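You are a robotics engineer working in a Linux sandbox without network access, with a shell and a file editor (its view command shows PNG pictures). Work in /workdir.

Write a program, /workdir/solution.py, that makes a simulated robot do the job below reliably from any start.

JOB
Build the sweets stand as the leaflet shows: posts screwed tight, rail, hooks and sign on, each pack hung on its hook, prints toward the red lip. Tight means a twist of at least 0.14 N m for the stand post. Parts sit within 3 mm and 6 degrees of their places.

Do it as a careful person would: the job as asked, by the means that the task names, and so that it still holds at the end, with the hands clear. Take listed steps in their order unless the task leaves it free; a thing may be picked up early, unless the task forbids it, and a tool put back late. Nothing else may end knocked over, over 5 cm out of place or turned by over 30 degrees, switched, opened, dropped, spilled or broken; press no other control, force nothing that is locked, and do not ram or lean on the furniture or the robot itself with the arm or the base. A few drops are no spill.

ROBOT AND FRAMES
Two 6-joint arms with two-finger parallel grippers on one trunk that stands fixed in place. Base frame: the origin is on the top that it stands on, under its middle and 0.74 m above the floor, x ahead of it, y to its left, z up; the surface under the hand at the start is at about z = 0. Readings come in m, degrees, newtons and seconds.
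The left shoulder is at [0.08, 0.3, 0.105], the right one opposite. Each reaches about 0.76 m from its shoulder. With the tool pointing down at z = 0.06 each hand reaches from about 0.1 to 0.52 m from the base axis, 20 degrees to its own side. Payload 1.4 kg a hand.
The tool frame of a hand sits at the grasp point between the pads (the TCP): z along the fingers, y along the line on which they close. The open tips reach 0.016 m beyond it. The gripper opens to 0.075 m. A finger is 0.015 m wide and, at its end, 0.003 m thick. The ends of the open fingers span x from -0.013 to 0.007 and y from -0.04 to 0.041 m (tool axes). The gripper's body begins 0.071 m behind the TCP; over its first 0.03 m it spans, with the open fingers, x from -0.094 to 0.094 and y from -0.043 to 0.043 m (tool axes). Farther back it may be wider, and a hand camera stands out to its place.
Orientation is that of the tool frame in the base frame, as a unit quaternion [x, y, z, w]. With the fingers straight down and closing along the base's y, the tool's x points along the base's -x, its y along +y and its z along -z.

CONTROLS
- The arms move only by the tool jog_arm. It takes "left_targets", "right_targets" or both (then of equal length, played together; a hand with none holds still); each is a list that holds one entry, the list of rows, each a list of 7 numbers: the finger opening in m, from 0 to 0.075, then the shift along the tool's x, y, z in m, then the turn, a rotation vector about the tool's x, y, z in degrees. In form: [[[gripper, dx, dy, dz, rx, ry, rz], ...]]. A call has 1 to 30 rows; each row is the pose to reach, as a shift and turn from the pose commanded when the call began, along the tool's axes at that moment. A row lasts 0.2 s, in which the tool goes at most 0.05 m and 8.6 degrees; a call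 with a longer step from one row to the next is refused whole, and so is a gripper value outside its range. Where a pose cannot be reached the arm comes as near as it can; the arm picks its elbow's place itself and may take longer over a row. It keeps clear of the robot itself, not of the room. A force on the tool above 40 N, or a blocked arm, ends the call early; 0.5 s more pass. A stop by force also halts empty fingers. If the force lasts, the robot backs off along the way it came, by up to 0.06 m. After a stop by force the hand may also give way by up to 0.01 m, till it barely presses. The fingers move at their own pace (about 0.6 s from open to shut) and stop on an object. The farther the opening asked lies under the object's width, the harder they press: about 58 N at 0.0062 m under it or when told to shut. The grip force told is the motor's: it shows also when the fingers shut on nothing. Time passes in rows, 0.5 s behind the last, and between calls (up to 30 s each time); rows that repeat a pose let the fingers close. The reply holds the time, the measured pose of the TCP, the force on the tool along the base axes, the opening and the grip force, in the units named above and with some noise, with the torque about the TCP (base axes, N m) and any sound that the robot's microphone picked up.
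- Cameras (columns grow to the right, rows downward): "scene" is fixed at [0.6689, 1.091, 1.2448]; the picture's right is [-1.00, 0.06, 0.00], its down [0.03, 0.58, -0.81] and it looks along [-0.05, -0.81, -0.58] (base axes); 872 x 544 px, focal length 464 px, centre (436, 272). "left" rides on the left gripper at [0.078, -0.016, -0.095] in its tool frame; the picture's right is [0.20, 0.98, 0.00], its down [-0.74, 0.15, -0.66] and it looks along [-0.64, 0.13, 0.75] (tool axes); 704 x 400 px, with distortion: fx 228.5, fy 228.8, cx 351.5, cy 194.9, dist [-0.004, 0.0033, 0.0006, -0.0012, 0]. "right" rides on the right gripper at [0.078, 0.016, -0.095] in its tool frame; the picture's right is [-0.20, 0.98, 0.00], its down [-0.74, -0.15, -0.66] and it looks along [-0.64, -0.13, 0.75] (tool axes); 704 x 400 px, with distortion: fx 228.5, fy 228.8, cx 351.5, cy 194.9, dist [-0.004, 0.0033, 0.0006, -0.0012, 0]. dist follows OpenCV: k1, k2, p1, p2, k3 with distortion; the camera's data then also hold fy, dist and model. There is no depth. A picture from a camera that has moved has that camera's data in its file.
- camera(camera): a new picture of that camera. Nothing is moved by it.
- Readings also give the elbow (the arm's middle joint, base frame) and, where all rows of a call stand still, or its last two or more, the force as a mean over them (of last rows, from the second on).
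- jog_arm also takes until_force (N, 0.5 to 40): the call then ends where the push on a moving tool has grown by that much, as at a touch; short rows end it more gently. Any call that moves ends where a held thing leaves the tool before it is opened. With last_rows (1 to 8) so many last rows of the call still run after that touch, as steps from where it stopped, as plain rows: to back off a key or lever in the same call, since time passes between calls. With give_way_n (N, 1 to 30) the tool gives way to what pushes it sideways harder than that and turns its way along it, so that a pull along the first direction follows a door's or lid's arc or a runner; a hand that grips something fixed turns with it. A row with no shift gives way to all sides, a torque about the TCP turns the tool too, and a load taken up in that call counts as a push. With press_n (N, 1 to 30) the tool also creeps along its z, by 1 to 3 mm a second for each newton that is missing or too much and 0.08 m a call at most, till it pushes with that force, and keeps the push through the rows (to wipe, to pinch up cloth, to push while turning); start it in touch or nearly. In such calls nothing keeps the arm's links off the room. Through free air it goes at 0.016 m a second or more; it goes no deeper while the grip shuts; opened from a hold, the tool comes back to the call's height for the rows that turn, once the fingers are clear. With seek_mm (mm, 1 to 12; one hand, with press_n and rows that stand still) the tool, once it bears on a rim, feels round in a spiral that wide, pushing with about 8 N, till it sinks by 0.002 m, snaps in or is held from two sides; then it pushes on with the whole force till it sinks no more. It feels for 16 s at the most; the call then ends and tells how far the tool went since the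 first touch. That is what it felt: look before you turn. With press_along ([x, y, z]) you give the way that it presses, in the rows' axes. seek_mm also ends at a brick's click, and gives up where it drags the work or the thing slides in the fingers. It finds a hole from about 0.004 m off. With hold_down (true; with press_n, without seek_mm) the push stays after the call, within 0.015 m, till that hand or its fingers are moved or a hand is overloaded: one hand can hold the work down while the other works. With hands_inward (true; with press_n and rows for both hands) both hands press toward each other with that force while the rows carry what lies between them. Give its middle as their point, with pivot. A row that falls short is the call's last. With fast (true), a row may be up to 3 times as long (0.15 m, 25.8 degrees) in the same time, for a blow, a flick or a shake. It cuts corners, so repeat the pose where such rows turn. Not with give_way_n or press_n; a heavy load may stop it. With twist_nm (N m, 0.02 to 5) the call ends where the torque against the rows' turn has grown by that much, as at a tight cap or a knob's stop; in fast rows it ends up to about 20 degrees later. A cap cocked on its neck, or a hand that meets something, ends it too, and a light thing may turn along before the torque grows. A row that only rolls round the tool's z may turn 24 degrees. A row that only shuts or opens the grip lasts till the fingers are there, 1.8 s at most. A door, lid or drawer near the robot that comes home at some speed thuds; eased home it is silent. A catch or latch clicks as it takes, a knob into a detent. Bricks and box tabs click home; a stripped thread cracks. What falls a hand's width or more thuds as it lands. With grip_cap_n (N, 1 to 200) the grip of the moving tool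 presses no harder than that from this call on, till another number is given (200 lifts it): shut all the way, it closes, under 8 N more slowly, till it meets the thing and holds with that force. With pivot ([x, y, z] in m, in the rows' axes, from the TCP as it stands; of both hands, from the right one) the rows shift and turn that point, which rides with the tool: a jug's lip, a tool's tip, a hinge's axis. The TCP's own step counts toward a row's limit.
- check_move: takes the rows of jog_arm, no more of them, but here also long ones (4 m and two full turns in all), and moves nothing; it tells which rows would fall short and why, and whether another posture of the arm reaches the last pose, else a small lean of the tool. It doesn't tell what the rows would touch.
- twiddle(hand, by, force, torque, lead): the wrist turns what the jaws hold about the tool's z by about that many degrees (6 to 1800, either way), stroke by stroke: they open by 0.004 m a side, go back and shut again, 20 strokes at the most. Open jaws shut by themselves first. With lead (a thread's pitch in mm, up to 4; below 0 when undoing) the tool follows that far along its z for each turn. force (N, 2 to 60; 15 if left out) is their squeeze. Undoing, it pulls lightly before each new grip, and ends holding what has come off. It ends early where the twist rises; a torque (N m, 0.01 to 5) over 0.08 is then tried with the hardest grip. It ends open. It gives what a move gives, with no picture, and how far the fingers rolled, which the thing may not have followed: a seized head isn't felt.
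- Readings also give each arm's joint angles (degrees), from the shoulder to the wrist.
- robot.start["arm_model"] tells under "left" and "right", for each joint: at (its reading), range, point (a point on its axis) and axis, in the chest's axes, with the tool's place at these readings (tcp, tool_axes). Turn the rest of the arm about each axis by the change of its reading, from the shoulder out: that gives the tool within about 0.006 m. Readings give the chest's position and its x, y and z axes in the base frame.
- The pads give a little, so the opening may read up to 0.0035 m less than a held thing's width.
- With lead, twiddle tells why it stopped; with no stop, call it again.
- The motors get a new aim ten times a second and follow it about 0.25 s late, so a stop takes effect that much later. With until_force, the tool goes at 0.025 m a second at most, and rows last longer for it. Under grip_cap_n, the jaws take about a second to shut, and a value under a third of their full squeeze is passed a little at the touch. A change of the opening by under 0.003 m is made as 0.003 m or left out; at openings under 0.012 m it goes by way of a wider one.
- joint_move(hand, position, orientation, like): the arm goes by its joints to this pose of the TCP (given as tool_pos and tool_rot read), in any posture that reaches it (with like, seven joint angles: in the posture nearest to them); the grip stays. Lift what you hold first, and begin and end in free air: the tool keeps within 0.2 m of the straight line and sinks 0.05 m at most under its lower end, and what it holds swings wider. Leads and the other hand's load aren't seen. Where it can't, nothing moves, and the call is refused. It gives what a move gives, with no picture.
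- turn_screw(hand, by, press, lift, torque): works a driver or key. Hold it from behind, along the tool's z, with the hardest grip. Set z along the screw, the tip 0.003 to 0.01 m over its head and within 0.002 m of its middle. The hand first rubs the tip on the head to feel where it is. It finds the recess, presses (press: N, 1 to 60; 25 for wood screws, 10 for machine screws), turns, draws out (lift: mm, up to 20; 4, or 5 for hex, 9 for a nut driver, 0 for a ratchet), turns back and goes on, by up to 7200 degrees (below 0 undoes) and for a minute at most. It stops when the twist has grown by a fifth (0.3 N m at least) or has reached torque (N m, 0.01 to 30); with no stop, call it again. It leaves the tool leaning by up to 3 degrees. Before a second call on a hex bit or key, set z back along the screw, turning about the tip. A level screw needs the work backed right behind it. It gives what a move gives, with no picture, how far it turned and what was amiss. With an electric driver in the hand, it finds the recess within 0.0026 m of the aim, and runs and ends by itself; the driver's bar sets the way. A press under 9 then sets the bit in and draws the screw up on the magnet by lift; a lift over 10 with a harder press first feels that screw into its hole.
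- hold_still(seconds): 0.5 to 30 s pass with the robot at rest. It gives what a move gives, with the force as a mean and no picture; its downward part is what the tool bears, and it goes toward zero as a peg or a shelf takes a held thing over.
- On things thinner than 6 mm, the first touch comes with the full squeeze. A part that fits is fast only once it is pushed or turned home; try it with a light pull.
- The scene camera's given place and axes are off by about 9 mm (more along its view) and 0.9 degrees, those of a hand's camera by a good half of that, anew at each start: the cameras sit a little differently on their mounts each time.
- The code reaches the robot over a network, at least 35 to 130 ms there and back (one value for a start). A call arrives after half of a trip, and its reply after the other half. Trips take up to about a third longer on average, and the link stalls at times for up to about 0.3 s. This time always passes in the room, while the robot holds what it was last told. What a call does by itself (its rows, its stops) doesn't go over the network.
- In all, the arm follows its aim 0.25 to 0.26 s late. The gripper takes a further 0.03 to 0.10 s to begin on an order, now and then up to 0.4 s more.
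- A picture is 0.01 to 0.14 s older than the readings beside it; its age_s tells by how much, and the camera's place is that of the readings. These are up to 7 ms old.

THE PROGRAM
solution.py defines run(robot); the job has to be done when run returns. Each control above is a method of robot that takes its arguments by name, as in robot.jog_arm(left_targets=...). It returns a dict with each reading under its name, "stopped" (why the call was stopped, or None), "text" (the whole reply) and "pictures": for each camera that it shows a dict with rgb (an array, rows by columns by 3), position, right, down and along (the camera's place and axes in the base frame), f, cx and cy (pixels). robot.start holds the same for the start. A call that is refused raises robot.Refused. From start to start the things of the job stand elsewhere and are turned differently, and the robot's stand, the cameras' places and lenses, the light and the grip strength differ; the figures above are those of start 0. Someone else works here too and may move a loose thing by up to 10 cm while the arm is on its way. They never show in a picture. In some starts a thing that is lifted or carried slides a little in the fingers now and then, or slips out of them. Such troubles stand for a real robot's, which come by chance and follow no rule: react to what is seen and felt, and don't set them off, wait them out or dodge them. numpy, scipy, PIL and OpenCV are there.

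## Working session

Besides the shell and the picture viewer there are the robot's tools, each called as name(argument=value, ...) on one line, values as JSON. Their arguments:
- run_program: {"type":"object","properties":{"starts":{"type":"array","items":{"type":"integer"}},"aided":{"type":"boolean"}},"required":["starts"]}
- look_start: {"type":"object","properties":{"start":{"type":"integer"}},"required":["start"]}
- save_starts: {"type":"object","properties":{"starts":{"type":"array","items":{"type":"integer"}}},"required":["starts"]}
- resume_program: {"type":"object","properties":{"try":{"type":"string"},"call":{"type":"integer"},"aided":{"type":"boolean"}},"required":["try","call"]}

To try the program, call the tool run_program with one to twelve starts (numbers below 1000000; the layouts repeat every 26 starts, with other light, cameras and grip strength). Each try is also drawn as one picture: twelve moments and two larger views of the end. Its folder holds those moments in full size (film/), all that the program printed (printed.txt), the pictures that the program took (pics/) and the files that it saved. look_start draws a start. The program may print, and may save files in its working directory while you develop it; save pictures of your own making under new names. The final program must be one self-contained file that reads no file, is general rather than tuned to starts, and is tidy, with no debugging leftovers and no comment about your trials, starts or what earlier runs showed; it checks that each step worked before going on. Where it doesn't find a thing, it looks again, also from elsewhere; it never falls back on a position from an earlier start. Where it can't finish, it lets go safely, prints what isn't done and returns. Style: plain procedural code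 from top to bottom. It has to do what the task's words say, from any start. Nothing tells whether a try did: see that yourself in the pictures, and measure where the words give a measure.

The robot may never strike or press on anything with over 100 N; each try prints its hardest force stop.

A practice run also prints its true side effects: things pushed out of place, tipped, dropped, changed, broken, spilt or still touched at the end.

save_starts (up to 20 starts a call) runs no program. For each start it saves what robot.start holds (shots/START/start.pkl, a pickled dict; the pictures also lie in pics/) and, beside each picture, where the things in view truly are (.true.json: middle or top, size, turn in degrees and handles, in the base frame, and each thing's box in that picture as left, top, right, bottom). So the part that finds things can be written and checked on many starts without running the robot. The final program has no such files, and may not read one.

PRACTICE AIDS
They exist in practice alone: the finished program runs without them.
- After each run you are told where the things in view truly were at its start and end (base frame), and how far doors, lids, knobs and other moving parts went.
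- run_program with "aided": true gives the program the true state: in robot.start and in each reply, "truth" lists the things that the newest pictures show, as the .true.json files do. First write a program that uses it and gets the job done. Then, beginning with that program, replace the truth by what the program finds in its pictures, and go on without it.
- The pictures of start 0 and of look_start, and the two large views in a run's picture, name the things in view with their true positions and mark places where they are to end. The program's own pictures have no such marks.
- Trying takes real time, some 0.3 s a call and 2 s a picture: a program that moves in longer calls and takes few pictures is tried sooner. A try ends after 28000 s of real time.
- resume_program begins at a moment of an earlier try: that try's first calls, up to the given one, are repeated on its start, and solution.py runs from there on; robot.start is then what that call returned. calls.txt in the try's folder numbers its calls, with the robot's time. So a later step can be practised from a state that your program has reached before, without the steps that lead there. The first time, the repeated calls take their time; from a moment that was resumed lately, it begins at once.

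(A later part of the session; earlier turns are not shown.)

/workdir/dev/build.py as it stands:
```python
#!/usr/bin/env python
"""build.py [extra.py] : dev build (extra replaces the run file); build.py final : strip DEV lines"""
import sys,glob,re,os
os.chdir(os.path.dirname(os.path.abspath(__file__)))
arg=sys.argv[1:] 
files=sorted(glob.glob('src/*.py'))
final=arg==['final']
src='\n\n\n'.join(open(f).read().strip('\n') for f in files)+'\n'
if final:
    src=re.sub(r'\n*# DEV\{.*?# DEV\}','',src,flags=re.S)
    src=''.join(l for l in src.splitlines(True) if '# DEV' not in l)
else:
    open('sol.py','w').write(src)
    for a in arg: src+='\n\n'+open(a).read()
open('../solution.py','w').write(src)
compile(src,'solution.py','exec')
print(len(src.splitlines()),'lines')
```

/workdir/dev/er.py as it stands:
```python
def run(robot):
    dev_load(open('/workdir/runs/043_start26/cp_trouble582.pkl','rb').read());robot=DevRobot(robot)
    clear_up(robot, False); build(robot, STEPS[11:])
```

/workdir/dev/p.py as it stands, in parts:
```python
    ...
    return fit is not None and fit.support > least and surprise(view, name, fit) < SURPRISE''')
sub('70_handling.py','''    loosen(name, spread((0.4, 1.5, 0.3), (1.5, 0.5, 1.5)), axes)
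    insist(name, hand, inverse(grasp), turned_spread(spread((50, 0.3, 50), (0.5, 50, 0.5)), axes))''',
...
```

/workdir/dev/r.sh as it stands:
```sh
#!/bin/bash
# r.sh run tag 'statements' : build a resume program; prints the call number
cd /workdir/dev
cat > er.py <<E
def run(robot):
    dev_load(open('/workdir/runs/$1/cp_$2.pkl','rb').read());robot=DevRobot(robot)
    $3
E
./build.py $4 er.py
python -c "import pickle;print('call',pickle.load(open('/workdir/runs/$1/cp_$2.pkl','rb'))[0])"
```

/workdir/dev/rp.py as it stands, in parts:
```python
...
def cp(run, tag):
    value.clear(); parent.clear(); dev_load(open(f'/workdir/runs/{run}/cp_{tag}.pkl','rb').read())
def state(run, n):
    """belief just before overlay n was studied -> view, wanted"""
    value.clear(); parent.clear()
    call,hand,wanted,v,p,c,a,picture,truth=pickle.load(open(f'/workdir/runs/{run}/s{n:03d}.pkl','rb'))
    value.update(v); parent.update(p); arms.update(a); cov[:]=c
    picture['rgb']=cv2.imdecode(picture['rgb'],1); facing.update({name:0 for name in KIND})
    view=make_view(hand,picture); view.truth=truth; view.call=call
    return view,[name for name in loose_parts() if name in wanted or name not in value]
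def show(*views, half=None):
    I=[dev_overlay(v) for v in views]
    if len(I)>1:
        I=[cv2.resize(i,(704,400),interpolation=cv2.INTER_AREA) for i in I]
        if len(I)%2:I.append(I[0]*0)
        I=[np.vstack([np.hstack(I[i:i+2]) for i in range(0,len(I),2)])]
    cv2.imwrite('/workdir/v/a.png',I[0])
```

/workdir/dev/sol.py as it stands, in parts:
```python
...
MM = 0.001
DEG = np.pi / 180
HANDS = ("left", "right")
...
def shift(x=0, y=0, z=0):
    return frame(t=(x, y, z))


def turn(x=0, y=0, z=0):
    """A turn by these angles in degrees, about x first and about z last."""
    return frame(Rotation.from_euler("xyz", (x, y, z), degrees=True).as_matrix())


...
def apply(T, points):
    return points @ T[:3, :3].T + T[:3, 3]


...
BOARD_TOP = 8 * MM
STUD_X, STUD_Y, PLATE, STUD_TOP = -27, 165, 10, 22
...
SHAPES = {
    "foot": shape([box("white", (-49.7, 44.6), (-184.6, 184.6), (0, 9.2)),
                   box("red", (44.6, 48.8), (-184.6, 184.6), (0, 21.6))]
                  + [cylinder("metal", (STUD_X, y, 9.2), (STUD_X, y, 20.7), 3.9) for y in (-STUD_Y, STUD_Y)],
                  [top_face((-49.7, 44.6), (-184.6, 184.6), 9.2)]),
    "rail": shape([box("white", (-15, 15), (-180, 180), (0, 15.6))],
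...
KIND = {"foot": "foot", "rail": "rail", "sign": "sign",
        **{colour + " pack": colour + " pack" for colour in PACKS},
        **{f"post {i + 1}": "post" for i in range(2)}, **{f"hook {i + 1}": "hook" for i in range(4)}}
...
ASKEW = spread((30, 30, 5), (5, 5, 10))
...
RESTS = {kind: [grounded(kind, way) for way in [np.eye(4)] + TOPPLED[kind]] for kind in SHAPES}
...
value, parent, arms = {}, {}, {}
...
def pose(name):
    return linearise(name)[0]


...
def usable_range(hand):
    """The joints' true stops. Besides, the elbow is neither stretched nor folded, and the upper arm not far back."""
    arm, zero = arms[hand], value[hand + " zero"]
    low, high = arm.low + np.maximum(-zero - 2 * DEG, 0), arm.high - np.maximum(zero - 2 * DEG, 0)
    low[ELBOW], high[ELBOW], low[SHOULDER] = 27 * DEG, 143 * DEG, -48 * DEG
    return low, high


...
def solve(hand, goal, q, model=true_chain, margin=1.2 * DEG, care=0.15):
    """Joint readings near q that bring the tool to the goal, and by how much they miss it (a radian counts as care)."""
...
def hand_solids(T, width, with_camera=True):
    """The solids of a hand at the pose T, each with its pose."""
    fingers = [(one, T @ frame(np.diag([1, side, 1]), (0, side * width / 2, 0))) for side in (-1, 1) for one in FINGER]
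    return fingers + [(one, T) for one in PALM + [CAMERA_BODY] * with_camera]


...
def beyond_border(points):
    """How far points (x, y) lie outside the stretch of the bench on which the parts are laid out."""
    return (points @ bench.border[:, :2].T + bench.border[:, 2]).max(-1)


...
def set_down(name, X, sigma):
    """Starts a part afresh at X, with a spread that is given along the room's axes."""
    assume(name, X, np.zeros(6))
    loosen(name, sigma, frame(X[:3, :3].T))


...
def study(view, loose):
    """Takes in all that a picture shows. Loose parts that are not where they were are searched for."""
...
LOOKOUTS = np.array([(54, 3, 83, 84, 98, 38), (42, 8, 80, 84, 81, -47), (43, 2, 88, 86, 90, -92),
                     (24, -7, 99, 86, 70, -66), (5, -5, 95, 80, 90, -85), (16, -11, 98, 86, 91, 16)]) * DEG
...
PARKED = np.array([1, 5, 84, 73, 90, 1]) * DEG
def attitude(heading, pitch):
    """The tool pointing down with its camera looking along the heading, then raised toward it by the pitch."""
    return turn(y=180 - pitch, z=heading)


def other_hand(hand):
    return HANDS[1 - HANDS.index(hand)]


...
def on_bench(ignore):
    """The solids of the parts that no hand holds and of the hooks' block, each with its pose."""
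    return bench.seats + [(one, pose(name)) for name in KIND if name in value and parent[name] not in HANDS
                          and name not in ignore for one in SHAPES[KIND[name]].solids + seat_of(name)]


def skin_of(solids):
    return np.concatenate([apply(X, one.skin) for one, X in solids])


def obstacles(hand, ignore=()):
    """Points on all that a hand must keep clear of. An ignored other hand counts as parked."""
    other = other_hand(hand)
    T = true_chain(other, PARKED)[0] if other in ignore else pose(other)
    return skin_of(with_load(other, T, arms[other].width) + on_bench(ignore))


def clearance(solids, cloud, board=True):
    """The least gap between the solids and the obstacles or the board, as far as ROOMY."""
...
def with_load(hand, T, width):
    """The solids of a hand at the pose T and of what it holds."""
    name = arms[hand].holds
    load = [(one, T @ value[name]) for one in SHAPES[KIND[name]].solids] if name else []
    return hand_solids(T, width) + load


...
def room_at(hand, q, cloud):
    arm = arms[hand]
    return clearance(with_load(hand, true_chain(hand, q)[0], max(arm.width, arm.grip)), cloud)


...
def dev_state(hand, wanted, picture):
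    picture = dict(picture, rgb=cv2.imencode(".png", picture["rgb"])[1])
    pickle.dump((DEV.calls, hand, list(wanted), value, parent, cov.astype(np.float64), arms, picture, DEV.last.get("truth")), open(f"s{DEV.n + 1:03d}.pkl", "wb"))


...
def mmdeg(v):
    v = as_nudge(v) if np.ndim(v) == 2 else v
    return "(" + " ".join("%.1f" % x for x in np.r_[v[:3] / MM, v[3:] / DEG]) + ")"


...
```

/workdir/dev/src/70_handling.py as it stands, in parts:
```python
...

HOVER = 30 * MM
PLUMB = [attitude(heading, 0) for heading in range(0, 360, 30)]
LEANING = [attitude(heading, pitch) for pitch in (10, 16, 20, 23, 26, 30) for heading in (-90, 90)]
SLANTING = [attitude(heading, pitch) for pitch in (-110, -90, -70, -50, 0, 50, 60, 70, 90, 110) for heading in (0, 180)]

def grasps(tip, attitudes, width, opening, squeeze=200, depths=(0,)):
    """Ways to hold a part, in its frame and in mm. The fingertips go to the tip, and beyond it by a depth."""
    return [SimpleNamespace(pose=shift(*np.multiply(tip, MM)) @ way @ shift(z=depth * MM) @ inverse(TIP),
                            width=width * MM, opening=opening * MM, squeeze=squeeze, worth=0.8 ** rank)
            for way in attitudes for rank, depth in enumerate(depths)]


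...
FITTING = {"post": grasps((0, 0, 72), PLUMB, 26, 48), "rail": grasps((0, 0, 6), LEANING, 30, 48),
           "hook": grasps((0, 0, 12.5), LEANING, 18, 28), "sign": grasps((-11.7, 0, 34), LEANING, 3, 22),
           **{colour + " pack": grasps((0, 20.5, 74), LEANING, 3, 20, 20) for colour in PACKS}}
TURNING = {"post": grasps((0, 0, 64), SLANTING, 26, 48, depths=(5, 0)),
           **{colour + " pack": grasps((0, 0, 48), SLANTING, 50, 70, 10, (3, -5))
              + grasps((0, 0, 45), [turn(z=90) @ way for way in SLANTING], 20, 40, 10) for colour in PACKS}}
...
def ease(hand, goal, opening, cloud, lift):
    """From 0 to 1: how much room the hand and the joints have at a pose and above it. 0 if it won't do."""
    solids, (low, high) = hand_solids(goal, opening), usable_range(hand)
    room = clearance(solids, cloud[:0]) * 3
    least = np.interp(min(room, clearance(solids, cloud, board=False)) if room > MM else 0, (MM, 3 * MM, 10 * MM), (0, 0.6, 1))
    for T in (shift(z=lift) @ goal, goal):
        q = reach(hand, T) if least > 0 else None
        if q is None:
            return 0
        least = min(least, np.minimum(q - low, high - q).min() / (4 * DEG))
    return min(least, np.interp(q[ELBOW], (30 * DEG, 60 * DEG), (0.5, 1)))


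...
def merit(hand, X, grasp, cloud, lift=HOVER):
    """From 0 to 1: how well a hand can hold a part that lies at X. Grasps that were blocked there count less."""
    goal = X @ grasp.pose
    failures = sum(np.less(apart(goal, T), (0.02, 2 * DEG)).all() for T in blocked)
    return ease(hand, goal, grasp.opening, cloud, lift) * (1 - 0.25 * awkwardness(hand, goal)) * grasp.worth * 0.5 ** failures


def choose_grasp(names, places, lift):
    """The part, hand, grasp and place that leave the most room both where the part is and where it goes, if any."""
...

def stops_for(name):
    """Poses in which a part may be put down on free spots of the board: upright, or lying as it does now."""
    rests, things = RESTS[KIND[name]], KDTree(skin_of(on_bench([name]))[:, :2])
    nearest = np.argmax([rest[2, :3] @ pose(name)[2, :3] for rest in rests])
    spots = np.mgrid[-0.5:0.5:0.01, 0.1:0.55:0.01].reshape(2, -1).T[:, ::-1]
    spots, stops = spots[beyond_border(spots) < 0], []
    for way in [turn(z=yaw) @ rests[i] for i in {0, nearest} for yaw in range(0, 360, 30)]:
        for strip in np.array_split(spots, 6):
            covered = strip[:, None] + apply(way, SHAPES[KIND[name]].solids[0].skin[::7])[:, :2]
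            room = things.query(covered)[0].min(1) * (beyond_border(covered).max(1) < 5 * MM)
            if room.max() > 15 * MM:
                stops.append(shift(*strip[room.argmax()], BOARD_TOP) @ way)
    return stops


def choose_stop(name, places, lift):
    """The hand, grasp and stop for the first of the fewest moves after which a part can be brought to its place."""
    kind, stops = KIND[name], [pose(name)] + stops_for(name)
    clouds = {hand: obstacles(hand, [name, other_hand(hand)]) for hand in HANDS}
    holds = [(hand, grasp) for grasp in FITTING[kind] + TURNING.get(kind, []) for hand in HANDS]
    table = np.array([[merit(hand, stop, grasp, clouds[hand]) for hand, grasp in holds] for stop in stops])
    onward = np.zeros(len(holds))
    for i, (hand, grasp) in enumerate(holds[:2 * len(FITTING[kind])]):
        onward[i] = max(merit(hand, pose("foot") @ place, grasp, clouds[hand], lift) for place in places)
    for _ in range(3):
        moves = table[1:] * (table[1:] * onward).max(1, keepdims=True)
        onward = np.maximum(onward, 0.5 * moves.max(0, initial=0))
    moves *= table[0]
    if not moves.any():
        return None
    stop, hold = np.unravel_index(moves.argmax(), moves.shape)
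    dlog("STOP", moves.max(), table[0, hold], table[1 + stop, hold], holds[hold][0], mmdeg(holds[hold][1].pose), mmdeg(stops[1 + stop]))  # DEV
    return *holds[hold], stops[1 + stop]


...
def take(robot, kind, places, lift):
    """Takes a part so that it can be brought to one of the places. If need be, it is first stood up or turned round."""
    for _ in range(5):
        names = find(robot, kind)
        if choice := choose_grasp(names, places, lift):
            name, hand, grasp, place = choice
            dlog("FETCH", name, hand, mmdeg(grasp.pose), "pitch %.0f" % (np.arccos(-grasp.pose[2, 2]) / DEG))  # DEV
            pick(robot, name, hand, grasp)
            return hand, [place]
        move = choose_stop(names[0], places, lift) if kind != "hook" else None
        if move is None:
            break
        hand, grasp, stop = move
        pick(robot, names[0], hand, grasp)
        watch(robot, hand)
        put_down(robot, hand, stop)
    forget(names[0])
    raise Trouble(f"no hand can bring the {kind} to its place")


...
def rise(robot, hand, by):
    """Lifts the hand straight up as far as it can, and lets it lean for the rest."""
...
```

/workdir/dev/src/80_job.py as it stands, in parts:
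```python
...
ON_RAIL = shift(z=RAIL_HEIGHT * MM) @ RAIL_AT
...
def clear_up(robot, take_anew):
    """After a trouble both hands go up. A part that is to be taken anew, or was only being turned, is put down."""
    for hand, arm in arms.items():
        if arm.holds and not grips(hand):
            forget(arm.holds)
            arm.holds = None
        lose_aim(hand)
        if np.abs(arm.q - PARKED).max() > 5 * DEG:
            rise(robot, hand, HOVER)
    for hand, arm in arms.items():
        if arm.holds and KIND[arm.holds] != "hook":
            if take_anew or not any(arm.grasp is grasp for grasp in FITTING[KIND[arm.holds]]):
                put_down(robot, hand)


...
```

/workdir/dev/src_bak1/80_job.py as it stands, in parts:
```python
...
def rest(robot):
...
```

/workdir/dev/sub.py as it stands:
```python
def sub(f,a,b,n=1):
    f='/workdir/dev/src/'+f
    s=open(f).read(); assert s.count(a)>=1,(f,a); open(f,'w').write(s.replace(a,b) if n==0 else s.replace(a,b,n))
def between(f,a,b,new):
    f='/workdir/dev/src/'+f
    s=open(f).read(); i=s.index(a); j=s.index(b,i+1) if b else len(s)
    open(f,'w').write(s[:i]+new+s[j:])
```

View /workdir/runs/047_start5/film.png

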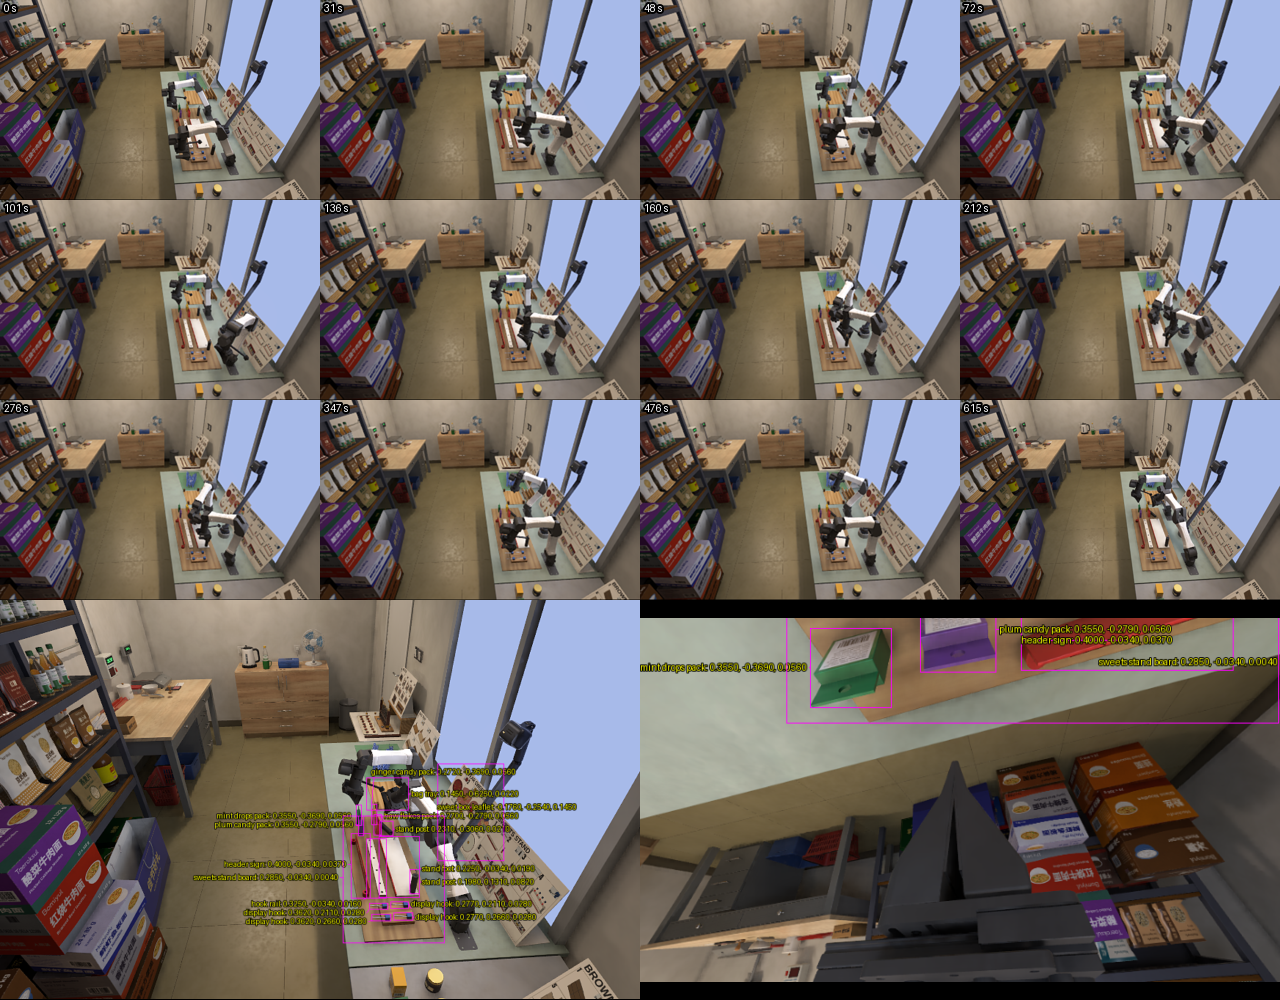

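```bash
cd /workdir/dev; ./lg 047_start5 212 245 | sed 's/\[(.*//'; cat > t11.py <<'E'
from rp import *
for tag in ('trouble233','trouble237','trouble241','trouble245'):
    cp('047_start5',tag)
    print(tag,[(h,(arms[h].q/DEG).round(0),mmdeg(pose(h))) for h in HANDS])
    S=with_load('left',pose('left'),arms['left'].width)
    print('  other',[round(clearance([s],skin_of(with_load('right',pose('right'),arms['right'].width)),False)*1000) for s in S],'bench',clearance(S,skin_of(on_bench([]))))
E
python t11.py
```

```text
[212] TROUBLE no hand can bring the post to its place 
[217] o51 r fot:0.97/0 ral:0.96/0 pur:1.00/0 gre:0.98/1 red:0.94/0 yel:0.84/0 *po2:0.80/0 |
[219] o52 r fot:0.96/0 ral:1.00/0 sin:1.00/0 pur:0.98/1 gre:0.97/0 red:1.00/1 po1:0.87/0 ho1:1.00/0 ho2:1.00/0 ho3:0.92/0 ho4:1.00/0 yel:0.79/0 po2:0.82/2 |
[222] o53 r fot:0.99/1 ral:0.99/0 sin:1.00/0 yel:0.87/1 gre:0.96/0 red:1.00/0 po1:0.92/0 ho1:1.00/0 ho2:1.00/0 po2:0.76/0 |
[222] STOP 0.032820949343918715 0.5444229596476405 0.620934129655868 left (-13.1 0.0 73.3 163.1 -0.0 76.1) (170.0 210.0 8.0 0.0 0.0 30.0)
[224] tight way 0.011159852636483586 0.009181277642043755
[231] o54 l fot:0.91/21 ral:1.00/1 sin:0.95/0 pur:0.98/3 yel:0.95/1 red:0.84/1 *po2:0.84/0 |
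[233] TROUBLE the post 2 is not where the hand reached for it 
[237] TROUBLE no hand can bring the post to its place 
[239] tight way -0.007793482504966611 -0.002089623374230713
[241] TROUBLE there is no free way for the left hand 
[242] jog_arm {} ['left hand out of reach, approached as far as the arm can: row 4 (row 4: the arm would meet the other arm; short by 0.015 m and 2.0 degrees)']
[243] tight way -0.00887785358630195 -0.008618756973414137
[245] TROUBLE there is no free way for the left hand 
trouble233 [('left', array([ 77.,  48.,  57.,  35., 100.,   8.]), '(210.0 -262.2 52.2 78.2 120.1 -25.6)'), ('right', array([ 1.,  5., 84., 73., 90.,  1.]), '(374.0 -290.9 188.9 3.2 164.9 3.3)')]
  other [30, 30, 30, 30, 30, 30, 30, 30, 30] bench 0.009284635806254785
trouble237 [('left', array([ 77.,  48.,  50.,  41., 100.,   8.]), '(210.9 -263.6 87.5 77.8 119.4 -26.5)'), ('right', array([ 1.,  5., 84., 73., 90.,  1.]), '(374.0 -290.9 188.9 3.2 164.9 3.3)')]
  other [30, 30, 30, 30, 30, 30, 18, 26, 30] bench 0.01404057046660478
trouble241 [('left', array([ 77.,  50.,  39.,  50., 100.,   8.]), '(211.6 -264.4 120.2 77.6 119.3 -26.8)'), ('right', array([ 1.,  5., 84., 73., 90.,  0.]), '(374.0 -290.9 189.0 3.0 164.9 3.3)')]
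  other [30, 30, 30, 30, 30, 6, 0, 16, 30] bench 0.022363828045649896
trouble245 [('left', array([ 77.,  53.,  26.,  58., 100.,   8.]), '(212.1 -263.3 148.7 77.1 118.7 -27.3)'), ('right', array([ 1.,  5., 84., 73., 90.,  0.]), '(374.0 -290.9 189.0 3.0 164.9 3.3)')]
  other [30, 30, 30, 30, 16, -6, -7, 11, 30] bench 0.03
```

```bash
cd /workdir/dev; ./lg 047_start4 485 510 | sed 's/\[(.*//' | cut -c1-150; ./lg 047_start6 292 310 | sed 's/\[(.*//'| cut -c1-150;  ./lg 047_start5 173 187 | sed 's/\[(.*//'| cut -c1-150; cat t7.py
```

```text
[485] TROUBLE the sign has slipped out of the fingers 
[490] o112 r fot:0.95/2 ral:1.00/2 pur:1.00/1 yel:0.87/1 gre:0.91/0 red:1.00/0 po1:1.00/0 ho1:0.82/1 |
[492] o113 r fot:0.84/2 ral:0.81/3 pur:1.00/0 gre:0.98/1 red:0.89/0 po1:0.85/2 po2:0.92/0 ho1:1.00/3 ho2:1.00/1 ho3:1.00/1 ho4:1.00/1 yel:0.83/0 |
[495] o114 r fot:1.00/3 ral:0.95/2 gre:1.00/1 red:0.95/0 po1:0.98/1 po2:0.82/0 ho1:1.00/1 ho2:0.89/1 ho3:1.00/0 ho4:1.00/0 yel:0.84/0 |
[497] o115 r fot:0.95/4 ral:1.00/0 pur:0.90/1 yel:0.89/0 gre:1.00/0 red:0.90/0 |
[500] o116 r fot:0.97/1 ral:1.00/2 pur:0.94/0 yel:0.98/0 gre:0.98/0 po1:1.00/1 ho1:1.00/2 ho2:0.81/1 ho3:0.79/1 ho4:0.77/1 *sin:0.92/0 red:0.84/0 |
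[502] o117 r fot:0.97/2 ral:0.89/0 sin:0.96/2 pur:0.92/0 yel:0.97/1 gre:0.98/1 red:0.87/0 ho1:0.88/2 ho3:0.82/1 | po1:0.41/0
[504] o118 r fot:0.59/4 ral:0.98/2 yel:0.96/2 red:0.90/0 po1:0.96/0 ho1:0.96/2 pur:0.85/1 gre:0.84/1 |
[507] o119 r fot:0.96/4 ral:0.95/0 sin:0.85/4 pur:0.97/0 red:1.00/0 po1:0.97/0 po2:0.88/0 ho1:1.00/3 ho2:1.00/0 ho3:1.00/0 ho4:1.00/0 |
[509] TROUBLE no hand can bring the sign to its place 
[292] TROUBLE the rail has slipped out of the fingers 
[297] o65 r fot:0.90/1 pur:1.00/0 red:0.93/0 po1:0.91/1 yel:0.84/1 gre:0.82/1 |
[300] o66 r fot:0.92/1 sin:1.00/1 gre:0.86/1 red:0.90/2 po1:0.85/1 po2:0.93/1 ho1:1.00/0 ho2:1.00/0 *ral:1.00/0 pur:0.79/0 yel:0.73/1 ho3:0.68/0 ho4:0
[304] o67 r fot:0.93/2 ral:1.00/0 pur:0.90/1 po1:0.89/1 po2:0.91/0 ho1:0.92/1 ho2:0.95/0 sin:0.81/4 yel:0.79/0 gre:0.83/0 red:0.84/0 |
[307] o68 r fot:1.00/5 ral:1.00/0 sin:1.00/0 yel:0.89/0 gre:1.00/0 red:0.94/2 po1:1.00/0 pur:0.83/1 |
[309] TROUBLE no hand can bring the rail to its place 
[173] TROUBLE the post 2 has slipped out of the fingers 
[178] o42 r fot:0.94/1 ral:0.97/0 pur:1.00/1 gre:0.96/1 red:0.98/1 po1:1.00/0 *yel:0.90/0 *po2:0.81/0 | yel:0.53/9
[181] o43 r fot:0.94/2 ral:1.00/0 sin:1.00/1 pur:1.00/1 gre:0.98/0 red:1.00/1 po1:1.00/1 ho1:1.00/0 ho2:0.95/0 ho3:1.00/0 ho4:0.90/0 yel:0.81/0 *po2:0
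[184] o44 r fot:0.98/2 ral:1.00/0 sin:1.00/0 yel:0.92/1 gre:1.00/0 red:1.00/1 po1:0.88/0 ho1:1.00/0 ho2:1.00/0 po2:0.77/0 |
[186] TROUBLE no hand can bring the post to its place 
from rp import *
import time
cp('040_start26','trouble430')
print({n:(mmdeg(pose(n))) for n in KIND if n in value and parent[n] is None})
n='purple pack'
set_down(n, shift(.416,-.287,BOARD_TOP)@turn(z=-27)@RESTS[n][1], ASKEW)
t=time.time(); S=stops_for(n); print(len(S), time.time()-t)
print(sorted({tuple(np.round(apply(s,np.array([0,0,.033]))[:2],2)) for s in S}))
hook = part_at("hook", shift(y=117 * MM) @ ON_RAIL)
place=shift(*apply(value[hook],np.array([.083,0,.02]))-(0,0,.083))
sol.dlog=print
t=time.time(); print(choose_stop(n,[place],0)); print(time.time()-t)
```

```bash
cd /workdir/dev; cat > e_.py <<'E'
from sub import *
sub('70_handling.py','''TURNING = {"post": grasps((0, 0, 64), SLANTING, 26, 48, depths=(5, 0)),
''','''TURNING = {"post": grasps((0, 0, 64), SLANTING, 26, 48, depths=(5, 0)) + grasps((0, 0, 20), SLANTING, 26, 44, depths=(5,)),
           "sign": [grasp for y in (-STUD_Y, STUD_Y) for grasp in grasps((0, y, 17), HALFWAY, 25, 44, depths=(3,))],
''')
sub('70_handling.py','''

def grasps(tip''','''HALFWAY = [attitude(heading, pitch) for pitch in (-55, -50, -45, -40, -35, 35, 40, 45, 50, 55) for heading in (0, 180)]


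def grasps(tip''')
sub('70_handling.py','''    solids, (low, high) = hand_solids(goal, opening), usable_range(hand)
''','''    if goal[1, 3] * np.sign(arms[hand].points[0, 1]) < -ACROSS:
        return 0
    solids, (low, high) = hand_solids(goal, opening), usable_range(hand)
''')
sub('70_handling.py','HOVER = 30 * MM\n','HOVER = 30 * MM\nACROSS = 0.21\n')
sub('80_job.py','''        if np.abs(arm.q - PARKED).max() > 5 * DEG:
            rise(robot, hand, HOVER)''','''        if np.abs(arm.q - PARKED).max() > 5 * DEG and room_at(hand, arm.q, obstacles(hand)) < 20 * MM:
            rise(robot, hand, HOVER)''')
E
python e_.py; ./build.py; cat > t12.py <<'E'
from rp import *
import time,sys
sol.dlog=print
def at(run,n):
    cp(run,'step1'); v,w=state(run,n); v.fallen=True; study(v,w); return v
if 's' in sys.argv[1]:
    v=at('047_start4',119); print(mmdeg(pose('sign'))); show(v)
    for h in HANDS:
        c=obstacles(h,['sign',other_hand(h)])
        print(h,[round(merit(h,pose('sign'),g,c),2) for g in TURNING['sign']])
        for x in (.33,.36,.39):
            print(h,[round(merit(h,shift(x,-.034,BOARD_TOP),g,c),2) for g in TURNING['sign']])
    t=time.time(); print(choose_stop('sign',[ON_RAIL],.036) is not None,time.time()-t)
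if 'p' in sys.argv[1]:
    v=at('047_start5',44); print(mmdeg(pose('post 2'))); show(v)
    stud = shift(STUD_X * MM, -STUD_Y * MM, PLATE * MM)
    t=time.time(); print(choose_stop('post 2',[stud @ turn(z=angle) for angle in range(0, 360, 30)],.025) is not None,time.time()-t)
E
python t12.py sp | sed 's/np.float64//g'
```

```text
1882 lines
(452.5 10.4 20.0 -1.0 -90.1 -1.2)
left [(0.0), (0.0), (0.0), (0.0), (0.57), (0.0), (0.0), (0.0), (0.0), (0.0), (0.0), (0.0), (0.0), (0.0), (0.0), (0.0), (0.0), (0.0), (0.0), (0.0), (0.82), (0.0), (0.81), (0.0), (0.79), (0.0), (0.0), (0.0), (0.0), (0.0), (0.0), (0.0), (0.0), (0.0), (0.0), (0.0), (0.0), (0.0), (0.0), (0.0)]
left [(0.0), (0.0), (0.0), (0.0), (0.0), (0.0), (0.0), (0.0), (0.0), (0.0), (0.0), (0.0), (0.0), (0.0), (0.0), (0.0), (0.0), (0.0), (0.0), (0.0), (0.0), (0.0), (0.0), (0.0), (0.0), (0.0), (0.0), (0.0), (0.0), (0.0), (0.0), (0.0), (0.0), (0.0), (0.0), (0.0), (0.0), (0.0), (0.0), (0.0)]
left [(0.0), (0.0), (0.0), (0.0), (0.0), (0.0), (0.0), (0.0), (0.0), (0.0), (0.0), (0.0), (0.0), (0.0), (0.0), (0.0), (0.0), (0.0), (0.0), (0.0), (0.0), (0.0), (0.0), (0.0), (0.0), (0.0), (0.0), (0.0), (0.0), (0.0), (0.0), (0.0), (0.0), (0.0), (0.0), (0.0), (0.0), (0.0), (0.0), (0.0)]
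left [(0.0), (0.0), (0.0), (0.0), (0.0), (0.0), (0.0), (0.0), (0.0), (0.0), (0.0), (0.0), (0.0), (0.0), (0.0), (0.0), (0.0), (0.0), (0.0), (0.0), (0.0), (0.0), (0.0), (0.0), (0.0), (0.0), (0.0), (0.0), (0.0), (0.0), (0.83), (0.0), (0.72), (0.0), (0.0), (0.0), (0.0), (0.0), (0.0), (0.0)]
right [(0.82), (0.0), (0.81), (0.0), (0.79), (0.0), (0.0), (0.0), (0.0), (0.0), (0.0), (0.0), (0.0), (0.0), (0.0), (0.0), (0.0), (0.0), (0.0), (0.0), (0.0), (0.0), (0.0), (0.0), (0.0), (0.0), (0.0), (0.0), (0.0), (0.0), (0.0), (0.0), (0.0), (0.0), (0.0), (0.0), (0.0), (0.0), (0.0), (0.0)]
right [(0.0), (0.0), (0.0), (0.0), (0.0), (0.0), (0.0), (0.0), (0.0), (0.0), (0.0), (0.0), (0.0), (0.0), (0.0), (0.0), (0.0), (0.0), (0.0), (0.0), (0.0), (0.0), (0.0), (0.0), (0.0), (0.0), (0.0), (0.0), (0.0), (0.0), (0.0), (0.0), (0.0), (0.0), (0.0), (0.0), (0.0), (0.0), (0.0), (0.0)]
right [(0.0), (0.0), (0.0), (0.0), (0.0), (0.0), (0.0), (0.0), (0.0), (0.0), (0.0), (0.0), (0.0), (0.0), (0.0), (0.0), (0.0), (0.0), (0.0), (0.0), (0.0), (0.0), (0.0), (0.0), (0.0), (0.0), (0.0), (0.0), (0.0), (0.0), (0.0), (0.0), (0.0), (0.0), (0.0), (0.0), (0.0), (0.0), (0.0), (0.0)]
right [(0.0), (0.0), (0.0), (0.0), (0.0), (0.0), (0.0), (0.0), (0.0), (0.0), (0.28), (0.0), (0.28), (0.0), (0.16), (0.0), (0.0), (0.0), (0.0), (0.0), (0.0), (0.0), (0.0), (0.0), (0.0), (0.0), (0.0), (0.0), (0.0), (0.0), (0.67), (0.0), (0.69), (0.0), (0.0), (0.0), (0.0), (0.0), (0.0), (0.0)]
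False 24.536070823669434
label yellow pack -0.50 0.93 0 0.9
label red pack -0.50 0.88 0 0.9
(200.9 -244.5 20.1 51.3 78.3 -50.1)
False 21.923084259033203
```

```bash
cd /workdir/dev; cat > e_.py <<'E'
from sub import *
sub('70_handling.py','''           "sign": [grasp for y in (-STUD_Y, STUD_Y) for grasp in grasps((0, y, 17), HALFWAY, 25, 44, depths=(3,))],
''','')
sub('70_handling.py','''HALFWAY = [attitude(heading, pitch) for pitch in (-55, -50, -45, -40, -35, 35, 40, 45, 50, 55) for heading in (0, 180)]
''','')
E
python e_.py; ./build.py; cat > t12.py <<'E'
from rp import *
import time,sys
sol.dlog=print
def at(run,n):
    cp(run,'step1'); v,w=state(run,n); v.fallen=True; study(v,w); return v
v=at('047_start5',44); name='post 2'; print(pose(name).round(2)); show(v)
kind, stops = KIND[name], [pose(name)] + stops_for(name)
clouds = {hand: obstacles(hand, [name, other_hand(hand)]) for hand in HANDS}
G=FITTING[kind] + TURNING.get(kind, [])
for s in stops:
    print((apply(s,SHAPES[kind].middle)*1000).round(),s[:3,2].round(1),s[:2,0].round(1),[{i:round(float(m),1) for i,g in enumerate(G) if (m:=merit(h,s,g,clouds[h]))>0} for h in HANDS])
E
python t12.py | cut -c1-200 | awk 'NR<8 || NR%2'
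```

```text
1880 lines
label yellow pack -0.50 0.93 0 0.9
label red pack -0.50 0.88 0 0.9
[[ 0.02  0.91  0.42  0.2 ]
 [ 0.    0.42 -0.91 -0.24]
 [-1.    0.02  0.01  0.02]
 [ 0.    0.    0.    1.  ]]
[ 221. -288.   20.] [ 0.4 -0.9  0. ] [0. 0.] [{}, {}]
[ 310. -250.   56.] [0. 0. 1.] [1. 0.] [{}, {0: 0.9, 1: 0.6, 2: 0.7, 3: 0.9, 4: 0.8, 9: 0.8, 10: 0.5, 11: 0.8, 28: 0.6, 29: 0.6}]
[ 180. -300.   56.] [0. 0. 1.] [0.9 0.5] [{}, {0: 1.0, 1: 1.0, 2: 0.9, 8: 0.8, 9: 0.9, 10: 0.9, 11: 1.0, 28: 1.0, 29: 0.8}]
[170. 210.  56.] [0. 0. 1.] [0.9 0.5] [{0: 0.9, 1: 0.9, 2: 0.6, 6: 0.9, 7: 0.7, 9: 0.1, 10: 0.1, 11: 1.0, 26: 0.6, 27: 0.6, 28: 0.9, 29: 0.8, 30: 0.9, 31: 0.8, 60: 0.5}, {32: 0.8, 33: 0.6, 36: 0.7, 37
[ 310. -250.   56.] [0. 0. 1.] [0.5 0.9] [{}, {0: 0.7, 1: 0.9, 2: 0.8, 7: 0.8, 8: 0.5, 9: 0.8, 10: 0.9, 11: 0.6, 28: 0.3, 29: 0.5}]
[ 180. -300.   56.] [0. 0. 1.] [0. 1.] [{}, {0: 0.9, 6: 0.8, 7: 0.9, 8: 0.9, 9: 1.0, 10: 1.0, 11: 1.0, 28: 1.0, 29: 0.8, 30: 0.9, 31: 0.7}]
[170. 210.  56.] [0. 0. 1.] [0. 1.] [{0: 0.6, 4: 0.9, 5: 0.7, 7: 0.1, 8: 0.1, 9: 1.0, 10: 0.9, 11: 0.9, 28: 0.9, 29: 0.7}, {}]
[ 310. -250.   56.] [0. 0. 1.] [-0.5  0.9] [{}, {0: 0.8, 5: 0.8, 6: 0.5, 7: 0.8, 8: 0.9, 9: 0.6, 10: 0.7, 11: 0.9, 25: 0.1, 28: 0.6, 29: 0.6, 34: 0.2, 35: 0.4, 39: 0.1}]
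[ 180. -300.   56.] [0. 0. 1.] [-0.9  0.5] [{}, {4: 0.8, 5: 0.9, 6: 0.9, 7: 1.0, 8: 1.0, 9: 1.0, 10: 0.9, 30: 0.9, 31: 0.8}]
[170. 210.  56.] [0. 0. 1.] [-0.9  0.5] [{2: 0.9, 3: 0.7, 5: 0.1, 6: 0.1, 7: 1.0, 8: 0.9, 9: 0.9, 10: 0.6}, {}]
[ 310. -250.   56.] [0. 0. 1.] [-1.  0.] [{}, {3: 0.8, 4: 0.5, 5: 0.8, 6: 0.9, 7: 0.6, 8: 0.7, 9: 0.9, 10: 0.8, 30: 0.6, 31: 0.6}]
[ 180. -300.   56.] [0. 0. 1.] [-0.9 -0.5] [{}, {2: 0.8, 3: 0.9, 4: 0.9, 5: 1.0, 6: 1.0, 7: 1.0, 8: 0.9, 30: 1.0, 31: 0.8}]
[170. 210.  56.] [0. 0. 1.] [-0.9 -0.5] [{0: 0.9, 1: 0.7, 3: 0.1, 4: 0.1, 5: 1.0, 6: 0.9, 7: 0.9, 8: 0.6, 24: 0.6, 25: 0.6, 28: 0.9, 29: 0.8, 30: 0.9, 31: 0.8, 61: 0.5}, {34: 0.8, 35: 0.6, 38: 0.7, 39
[ 310. -250.   56.] [0. 0. 1.] [-0.5 -0.9] [{}, {1: 0.8, 2: 0.5, 3: 0.8, 4: 0.9, 5: 0.6, 6: 0.7, 7: 0.9, 8: 0.8, 30: 0.3, 31: 0.5}]
[ 180. -300.   56.] [0. 0. 1.] [-0. -1.] [{}, {0: 0.8, 1: 0.9, 2: 0.9, 3: 1.0, 4: 1.0, 5: 1.0, 6: 0.9, 28: 0.9, 29: 0.7, 30: 1.0, 31: 0.8}]
[170. 210.  56.] [0. 0. 1.] [-0. -1.] [{1: 0.1, 2: 0.1, 3: 1.0, 4: 0.9, 5: 0.9, 6: 0.6, 10: 0.9, 11: 0.7, 30: 0.9, 31: 0.7}, {}]
[ 310. -250.   56.] [0. 0. 1.] [ 0.5 -0.9] [{}, {0: 0.5, 1: 0.8, 2: 0.9, 3: 0.6, 4: 0.7, 5: 0.9, 6: 0.8, 11: 0.8, 27: 0.1, 30: 0.6, 31: 0.6, 32: 0.2, 33: 0.4, 37: 0.1}]
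[ 180. -300.   56.] [0. 0. 1.] [ 0.9 -0.5] [{}, {0: 0.9, 1: 1.0, 2: 1.0, 3: 1.0, 4: 0.9, 10: 0.8, 11: 0.9, 28: 0.9, 29: 0.8}]
[170. 210.  56.] [0. 0. 1.] [ 0.9 -0.5] [{0: 0.1, 1: 1.0, 2: 0.9, 3: 0.9, 4: 0.6, 8: 0.9, 9: 0.7, 11: 0.1}, {}]
[ 190. -290.   21.] [-0.5  0.9  0. ] [-0.  0.] [{}, {}]
[ 200. -300.   21.] [ 0.5 -0.9  0. ] [ 0. -0.] [{}, {}]
```

```bash
cd /workdir/dev; cat > t12.py <<'E'
from rp import *
def at(run,n):
    cp(run,'step1'); v,w=state(run,n); v.fallen=True; study(v,w); return v
v=at('047_start5',44); name='post 2'; h='right'
c=obstacles(h,[name,'left'])
for z in (20,64):
  for roll in (-25,0,25):
    for pitch in (-110,-90,-70,70,90,110):
      for head in (0,180):
        g=grasps((0,0,z),[attitude(head+roll,pitch)],26,44,depths=(5,))[0]; T=pose(name)@g.pose
        if T[2,2]>0: continue
        S=hand_solids(T,g.opening); q,m=min((solve(h,T,s) for s in (arms[h].q,LOOKOUTS[0],LOOKOUTS[1])),key=lambda r:r[1])
        print(z,roll,pitch,head,'board %.0f cloud %.0f'%(clearance(S,c[:0])*1e3,clearance(S,c,False)*1e3),(q/DEG).round(),'%.1f'%(m*1e3))
E
python t12.py
```

```text
20 -25 -110 180 board -5 cloud 1 [ 46.   6. 132.  68. 103. -73.] 0.0
20 -25 -90 180 board -3 cloud -9 [ 31.   1. 131.  69.  90. -87.] 0.0
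20 -25 -70 180 board -4 cloud -24 [  14.    3.  128.   73.   77. -102.] 0.0
20 -25 70 0 board -4 cloud -17 [ -6.  11. 127.  70.  87.  59.] 0.0
20 -25 90 0 board -2 cloud -12 [  8.   3. 129.  69.  99.  72.] 0.0
20 -25 110 0 board -4 cloud -12 [ 24.   0. 130.  70. 113.  86.] 0.0
20 0 -110 180 board 4 cloud 15 [ 53. -11. 142.  58. 109. -61.] 12.9
20 0 -90 180 board 6 cloud 4 [ 33. -22. 142.  60.  91. -84.] 13.9
20 0 -70 180 board 4 cloud -23 [   8.  -22.  142.   64.   73. -110.] 5.9
20 0 70 0 board 4 cloud -14 [-17.  -8. 140.  57.  77.  44.] 0.0
20 0 90 0 board 6 cloud -11 [ -0. -21. 142.  57.  92.  62.] 7.8
20 0 110 0 board 4 cloud -3 [ 23. -24. 142.  61. 112.  87.] 12.4
20 25 -110 180 board -5 cloud 16 [ 65. -14. 142.  57. 119. -40.] 52.3
20 25 -90 180 board -3 cloud 18 [ 34. -35. 142.  60.  92. -81.] 60.7
20 25 -70 180 board -5 cloud -3 [   2.  -33.  142.   66.   67. -117.] 51.4
20 25 70 0 board -5 cloud -11 [-31.  -8. 142.  55.  63.  21.] 29.3
20 25 90 0 board -3 cloud 4 [-15. -28. 142.  56.  79.  44.] 52.1
20 25 110 0 board -5 cloud 19 [ 27. -37. 142.  63. 114.  93.] 59.2
64 -25 -110 180 board -4 cloud -11 [ 35.   3. 135.  65. 108. -83.] 0.0
64 -25 -90 180 board -2 cloud -12 [ 19.   1. 131.  69.  95. -98.] 0.0
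64 -25 -70 180 board -4 cloud -12 [   4.    6.  125.   75.   82. -112.] 0.0
64 -25 70 0 board -4 cloud -12 [-14.  16. 120.  72.  91.  52.] 0.0
64 -25 90 0 board -2 cloud -12 [ -2.   6. 125.  68. 103.  62.] 0.0
64 -25 110 0 board -4 cloud -12 [ 12.   0. 130.  66. 117.  75.] 0.0
64 0 -110 180 board 4 cloud -3 [ 37. -14. 142.  58. 110. -77.] 23.1
64 0 -90 180 board 6 cloud -7 [  15.  -22.  142.   60.   91. -102.] 13.2
64 0 -70 180 board 4 cloud -21 [  -1.  -19.  141.   63.   77. -117.] 11.9
64 0 70 0 board 4 cloud -14 [-25.   0. 133.  59.  79.  36.] 0.0
64 0 90 0 board 6 cloud -11 [-13. -17. 141.  53.  92.  49.] 0.0
64 0 110 0 board 4 cloud -8 [  6. -24. 142.  55. 111.  68.] 12.1
64 25 -110 180 board -5 cloud 6 [ 42. -23. 142.  57. 113. -64.] 66.0
64 25 -90 180 board -3 cloud 5 [  -0.  -35.  142.   62.   80. -116.] 57.5
64 25 -70 180 board -4 cloud -9 [  -4.  -30.  142.   61.   71. -117.] 52.7
64 25 70 0 board -5 cloud -12 [-40.  -5. 142.  51.  62.  15.] 5.1
64 25 90 0 board -3 cloud -8 [-32. -20. 142.  51.  73.  29.] 35.8
64 25 110 0 board -5 cloud 6 [ -7. -34. 142.  53.  98.  58.] 58.2
```

```bash
cd /workdir/dev; cat > e_.py <<'E'
from sub import *
sub('70_handling.py','''depths=(5, 0)) + grasps((0, 0, 20), SLANTING, 26, 44, depths=(5,)),
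''','''depths=(5, 0))
           + grasps((0, 0, 20), [turn(z=roll) @ way for roll in (-12, 12) for way in SLANTING], 26, 40, depths=(2,)),
''')
between('70_handling.py','def stops_for','def choose_stop','''def stops_for(name):
    """Poses in which a part may be put down, upright or as it lies now: on the board, and a post on the foot too."""
    rests, things = RESTS[KIND[name]], KDTree(skin_of(on_bench([name]))[:, :2])
    nearest = np.argmax([rest[2, :3] @ pose(name)[2, :3] for rest in rests])
    spots = np.mgrid[-0.5:0.5:0.01, 0.1:0.55:0.01].reshape(2, -1).T[:, ::-1]
    spots, stops = spots[beyond_border(spots) < 0], []
    for way in [turn(z=yaw) @ rests[i] for i in {0, nearest} for yaw in range(0, 360, 30)]:
        for strip in np.array_split(spots, 6):
            covered = strip[:, None] + apply(way, SHAPES[KIND[name]].solids[0].skin[::7])[:, :2]
            room = things.query(covered)[0].min(1) * (beyond_border(covered).max(1) < 5 * MM)
            if room.max() > 15 * MM:
                stops.append(shift(*strip[room.argmax()], BOARD_TOP) @ way)
        if KIND[name] == "post" and abs(way[0, 2]) < 0.6:
            stops += [pose("foot") @ shift(-8 * MM, y * MM, PLATE * MM) @ way for y in (-50, 50)]
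    return stops


''')
E
python e_.py; ./build.py; cat > t12.py <<'E'
from rp import *
import time,sys
sol.dlog=lambda *a: a[0]=='STOP' and print(*a)
def at(run,n):
    cp(run,'step1'); v,w=state(run,n); v.fallen=True; study(v,w); return v
def chain_(name,side):
    stud = shift(STUD_X * MM, side*STUD_Y * MM, PLATE * MM); P=[stud @ turn(z=angle) for angle in range(0, 360, 30)]
    for _ in range(4):
        if choose_grasp([name],P,.025): print('ok'); return
        t=time.time(); m=choose_stop(name,P,.025)
        if m is None: print('none %.0f'%(time.time()-t)); return
        set_down(name,m[2],ASKEW)
v=at('047_start5',44)
if sys.argv[1]=='0': chain_('post 2',-1)
for x,y,yaw in [[(.2,-.3,90),(.16,-.22,110)],[(.19,-.33,-90),(.21,-.27,-20),(.23,-.1,80)]][int(sys.argv[1])]:
    print(x,y,yaw); set_down('post 2',shift(x,y,BOARD_TOP+.01*(y>-.2))@turn(z=yaw)@RESTS['post'][1],ASKEW); chain_('post 2',-1)
E
export OMP_NUM_THREADS=1; python t12.py 0 > /tmp/a0.txt & python t12.py 1; wait; cat /tmp/a0.txt
```

```text
1883 lines
0.19 -0.33 -90
STOP 0.6277131366695539 0.8857709168724283 0.7939259293266454 right (-8.9 0.0 70.6 0.0 120.0 0.0) (212.9 -81.2 18.1 -0.0 -0.0 0.1)
ok
0.21 -0.27 -20
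none 56
0.23 -0.1 80
STOP 0.33021220129327494 0.46259667137669935 0.7997068168712416 left (-9.2 0.0 70.1 163.1 -0.0 76.1) (212.9 -81.2 18.1 0.0 -0.0 -119.9)
ok
STOP 0.10642995929201676 0.9085118938213673 0.5675962249386551 right (-12.5 2.6 14.0 97.4 -10.2 139.1) (188.8 -39.6 31.0 46.7 80.9 -46.7)
STOP 0.41278487533249575 0.6153168247959758 0.7515626187382771 right (-9.9 0.0 68.9 0.0 110.0 0.0) (212.9 -81.2 18.1 -0.0 -0.0 0.1)
ok
0.2 -0.3 90
STOP 0.5372942617982729 0.7581801353217311 0.7939259293266454 right (-8.9 0.0 70.6 0.0 120.0 0.0) (212.9 -81.2 18.1 -0.0 -0.0 0.1)
ok
0.16 -0.22 110
STOP 0.08196509214693419 0.6303077270920697 0.5993255000459601 right (-12.5 -2.6 26.0 -11.5 109.5 8.1) (236.9 -122.7 31.1 -90.8 52.3 90.7)
STOP 0.4339538436971299 0.612355663052296 0.7939259293266454 right (-8.9 0.0 70.6 0.0 120.0 0.0) (212.9 -81.2 18.1 -0.0 -0.0 0.1)
ok
```

```bash
cd /workdir/dev; ./r.sh 047_start5 trouble173 'clear_up(robot, False); build(robot, STEPS[2:4])'
```

```text
1888 lines
call 173
```

resume_program(try="047_start5", call=173, aided=true)

```text
start 5: the program ran to its end; ended at 774 s after 210 calls; force stops 0; side effects: none; picture: runs/048_start5/film.png
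truly, at the start (base frame, m): hook rail middle [0.325, -0.034, 0.016], turned 89.0 degrees; header sign middle [0.4, -0.034, 0.037], turned 91.0 degrees; display hook middle [0.362, 0.211, 0.028], turned 90.0 degrees; haw flakes pack middle [0.27, -0.279, 0.056], turned 94.0 degrees; display hook middle [0.362, 0.266, 0.028], turned 90.0 degrees; mint drops pack middle [0.355, -0.369, 0.056], turned 87.0 degrees; display hook middle [0.277, 0.211, 0.028], turned 90.0 degrees; ginger candy pack middle [0.27, -0.369, 0.056], turned 92.0 degrees; display hook middle [0.277, 0.266, 0.028], turned 90.0 degrees; plum candy pack middle [0.355, -0.279, 0.056], turned 85.0 degrees; stand post middle [0.17, -0.279, 0.072], turned 89.0 degrees; stand post middle [0.17, 0.211, 0.072], turned 90.0 degrees; hook block middle [0.293, 0.239, 0.017], turned 90.0 degrees; spice box middle [0.355, 0.517, 0.035], turned 87.0 degrees; sesame paste jar middle [0.235, 0.52, 0.033], turned 94.0 degrees; sweets stand board middle [0.285, -0.034, 0.004], turned 90.0 degrees
truly, at the end (base frame, m): hook rail middle [0.197, -0.034, 0.122], turned 90.0 degrees; header sign middle [0.399, -0.035, 0.037], turned 91.0 degrees; display hook middle [0.362, 0.21, 0.028], turned 90.0 degrees; haw flakes pack middle [0.27, -0.28, 0.056], turned 94.0 degrees; display hook middle [0.362, 0.265, 0.028], turned 90.0 degrees; mint drops pack middle [0.355, -0.37, 0.056], turned 87.0 degrees; display hook middle [0.277, 0.21, 0.028], turned 90.0 degrees; ginger candy pack middle [0.272, -0.369, 0.056], turned 84.0 degrees; display hook middle [0.277, 0.265, 0.028], turned 90.0 degrees; plum candy pack middle [0.355, -0.28, 0.056], turned 85.0 degrees; stand post middle [0.197, -0.2, 0.082], turned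 -163.0 degrees; stand post middle [0.197, 0.13, 0.082], turned 74.0 degrees; hook block middle [0.292, 0.238, 0.017], turned 90.0 degrees; spice box middle [0.355, 0.517, 0.035], turned 87.0 degrees; sesame paste jar middle [0.235, 0.52, 0.033], turned 94.0 degrees; sweets stand board middle [0.285, -0.035, 0.004], turned 90.0 degrees
Trouble: no hand can bring the post to its place
```

```bash
cd /workdir/dev; grep "TROUBLE\|FETCH\|STOP\|PUT\|tight\|stroke" ../runs/048_start5/log.txt | cut -c1-170 | sed 's/\[(.*//'; sed -i 's/(np.arccos(-grasp.pose\[2, 2\]) \/ DEG)/(np.arccos(min(1, -grasp.pose[2, 2])) \/ DEG)/' src/70_handling.py; ./build.py
```

```text
[182] TROUBLE no hand can bring the post to its place 
[194] STOP 0.09511864924240704 0.8121831448897322 0.5675260374843539 right (-12.5 2.6 14.0 97.4 -10.2 139.1) (188.8 -39.4 31.0 46.7 80.9 -46.6)
[209] tight way -0.0013462356050989999 -0.002480765005025717
[217] PUT (-1.9 0.8 -0.3 -0.0 0.1 0.1) [-0.3  1.6  2.1]
[220] STOP 0.4395843837441131 0.6554226276543186 0.7515041117624932 right (-9.9 0.0 68.9 0.0 110.0 0.0) (213.0 -80.9 18.2 -0.0 -0.0 0.1)
[247] PUT (1.7 -0.0 -0.6 -0.3 -0.5 0.1) [0.1 0.7 2. ]
[250] FETCH post 2 right (1.1 0.6 88.0 -46.6 173.9 0.0) pitch 0
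[288] stroke 14 28 False (-0.0 0.0 3.4 -0.0 -0.0 -0.0)
[293] stroke 27 28 False (0.0 0.0 2.8 -0.1 0.0 -0.0)
[298] stroke 27 28 False (0.0 0.0 1.9 -0.0 0.0 -0.0)
[303] stroke 27 28 False (0.0 0.0 1.2 -0.0 0.0 -0.0)
[308] stroke 27 28 False (0.0 0.0 0.8 -0.0 -0.0 -0.0)
[313] stroke 27 28 False (0.0 0.0 0.2 -0.1 -0.0 -0.0)
[318] stroke 27 28 False (0.0 0.0 -0.3 -0.0 -0.0 -0.0)
[324] stroke 6 28 True (0.0 0.0 -0.6 -0.0 0.0 -0.0)
[330] stroke 0 28 True (0.0 0.0 -1.0 -0.0 -0.0 -0.0)
[335] FETCH rail right (-0.0 1.5 22.0 122.0 122.0 -10.7) pitch 10
1883 lines
```

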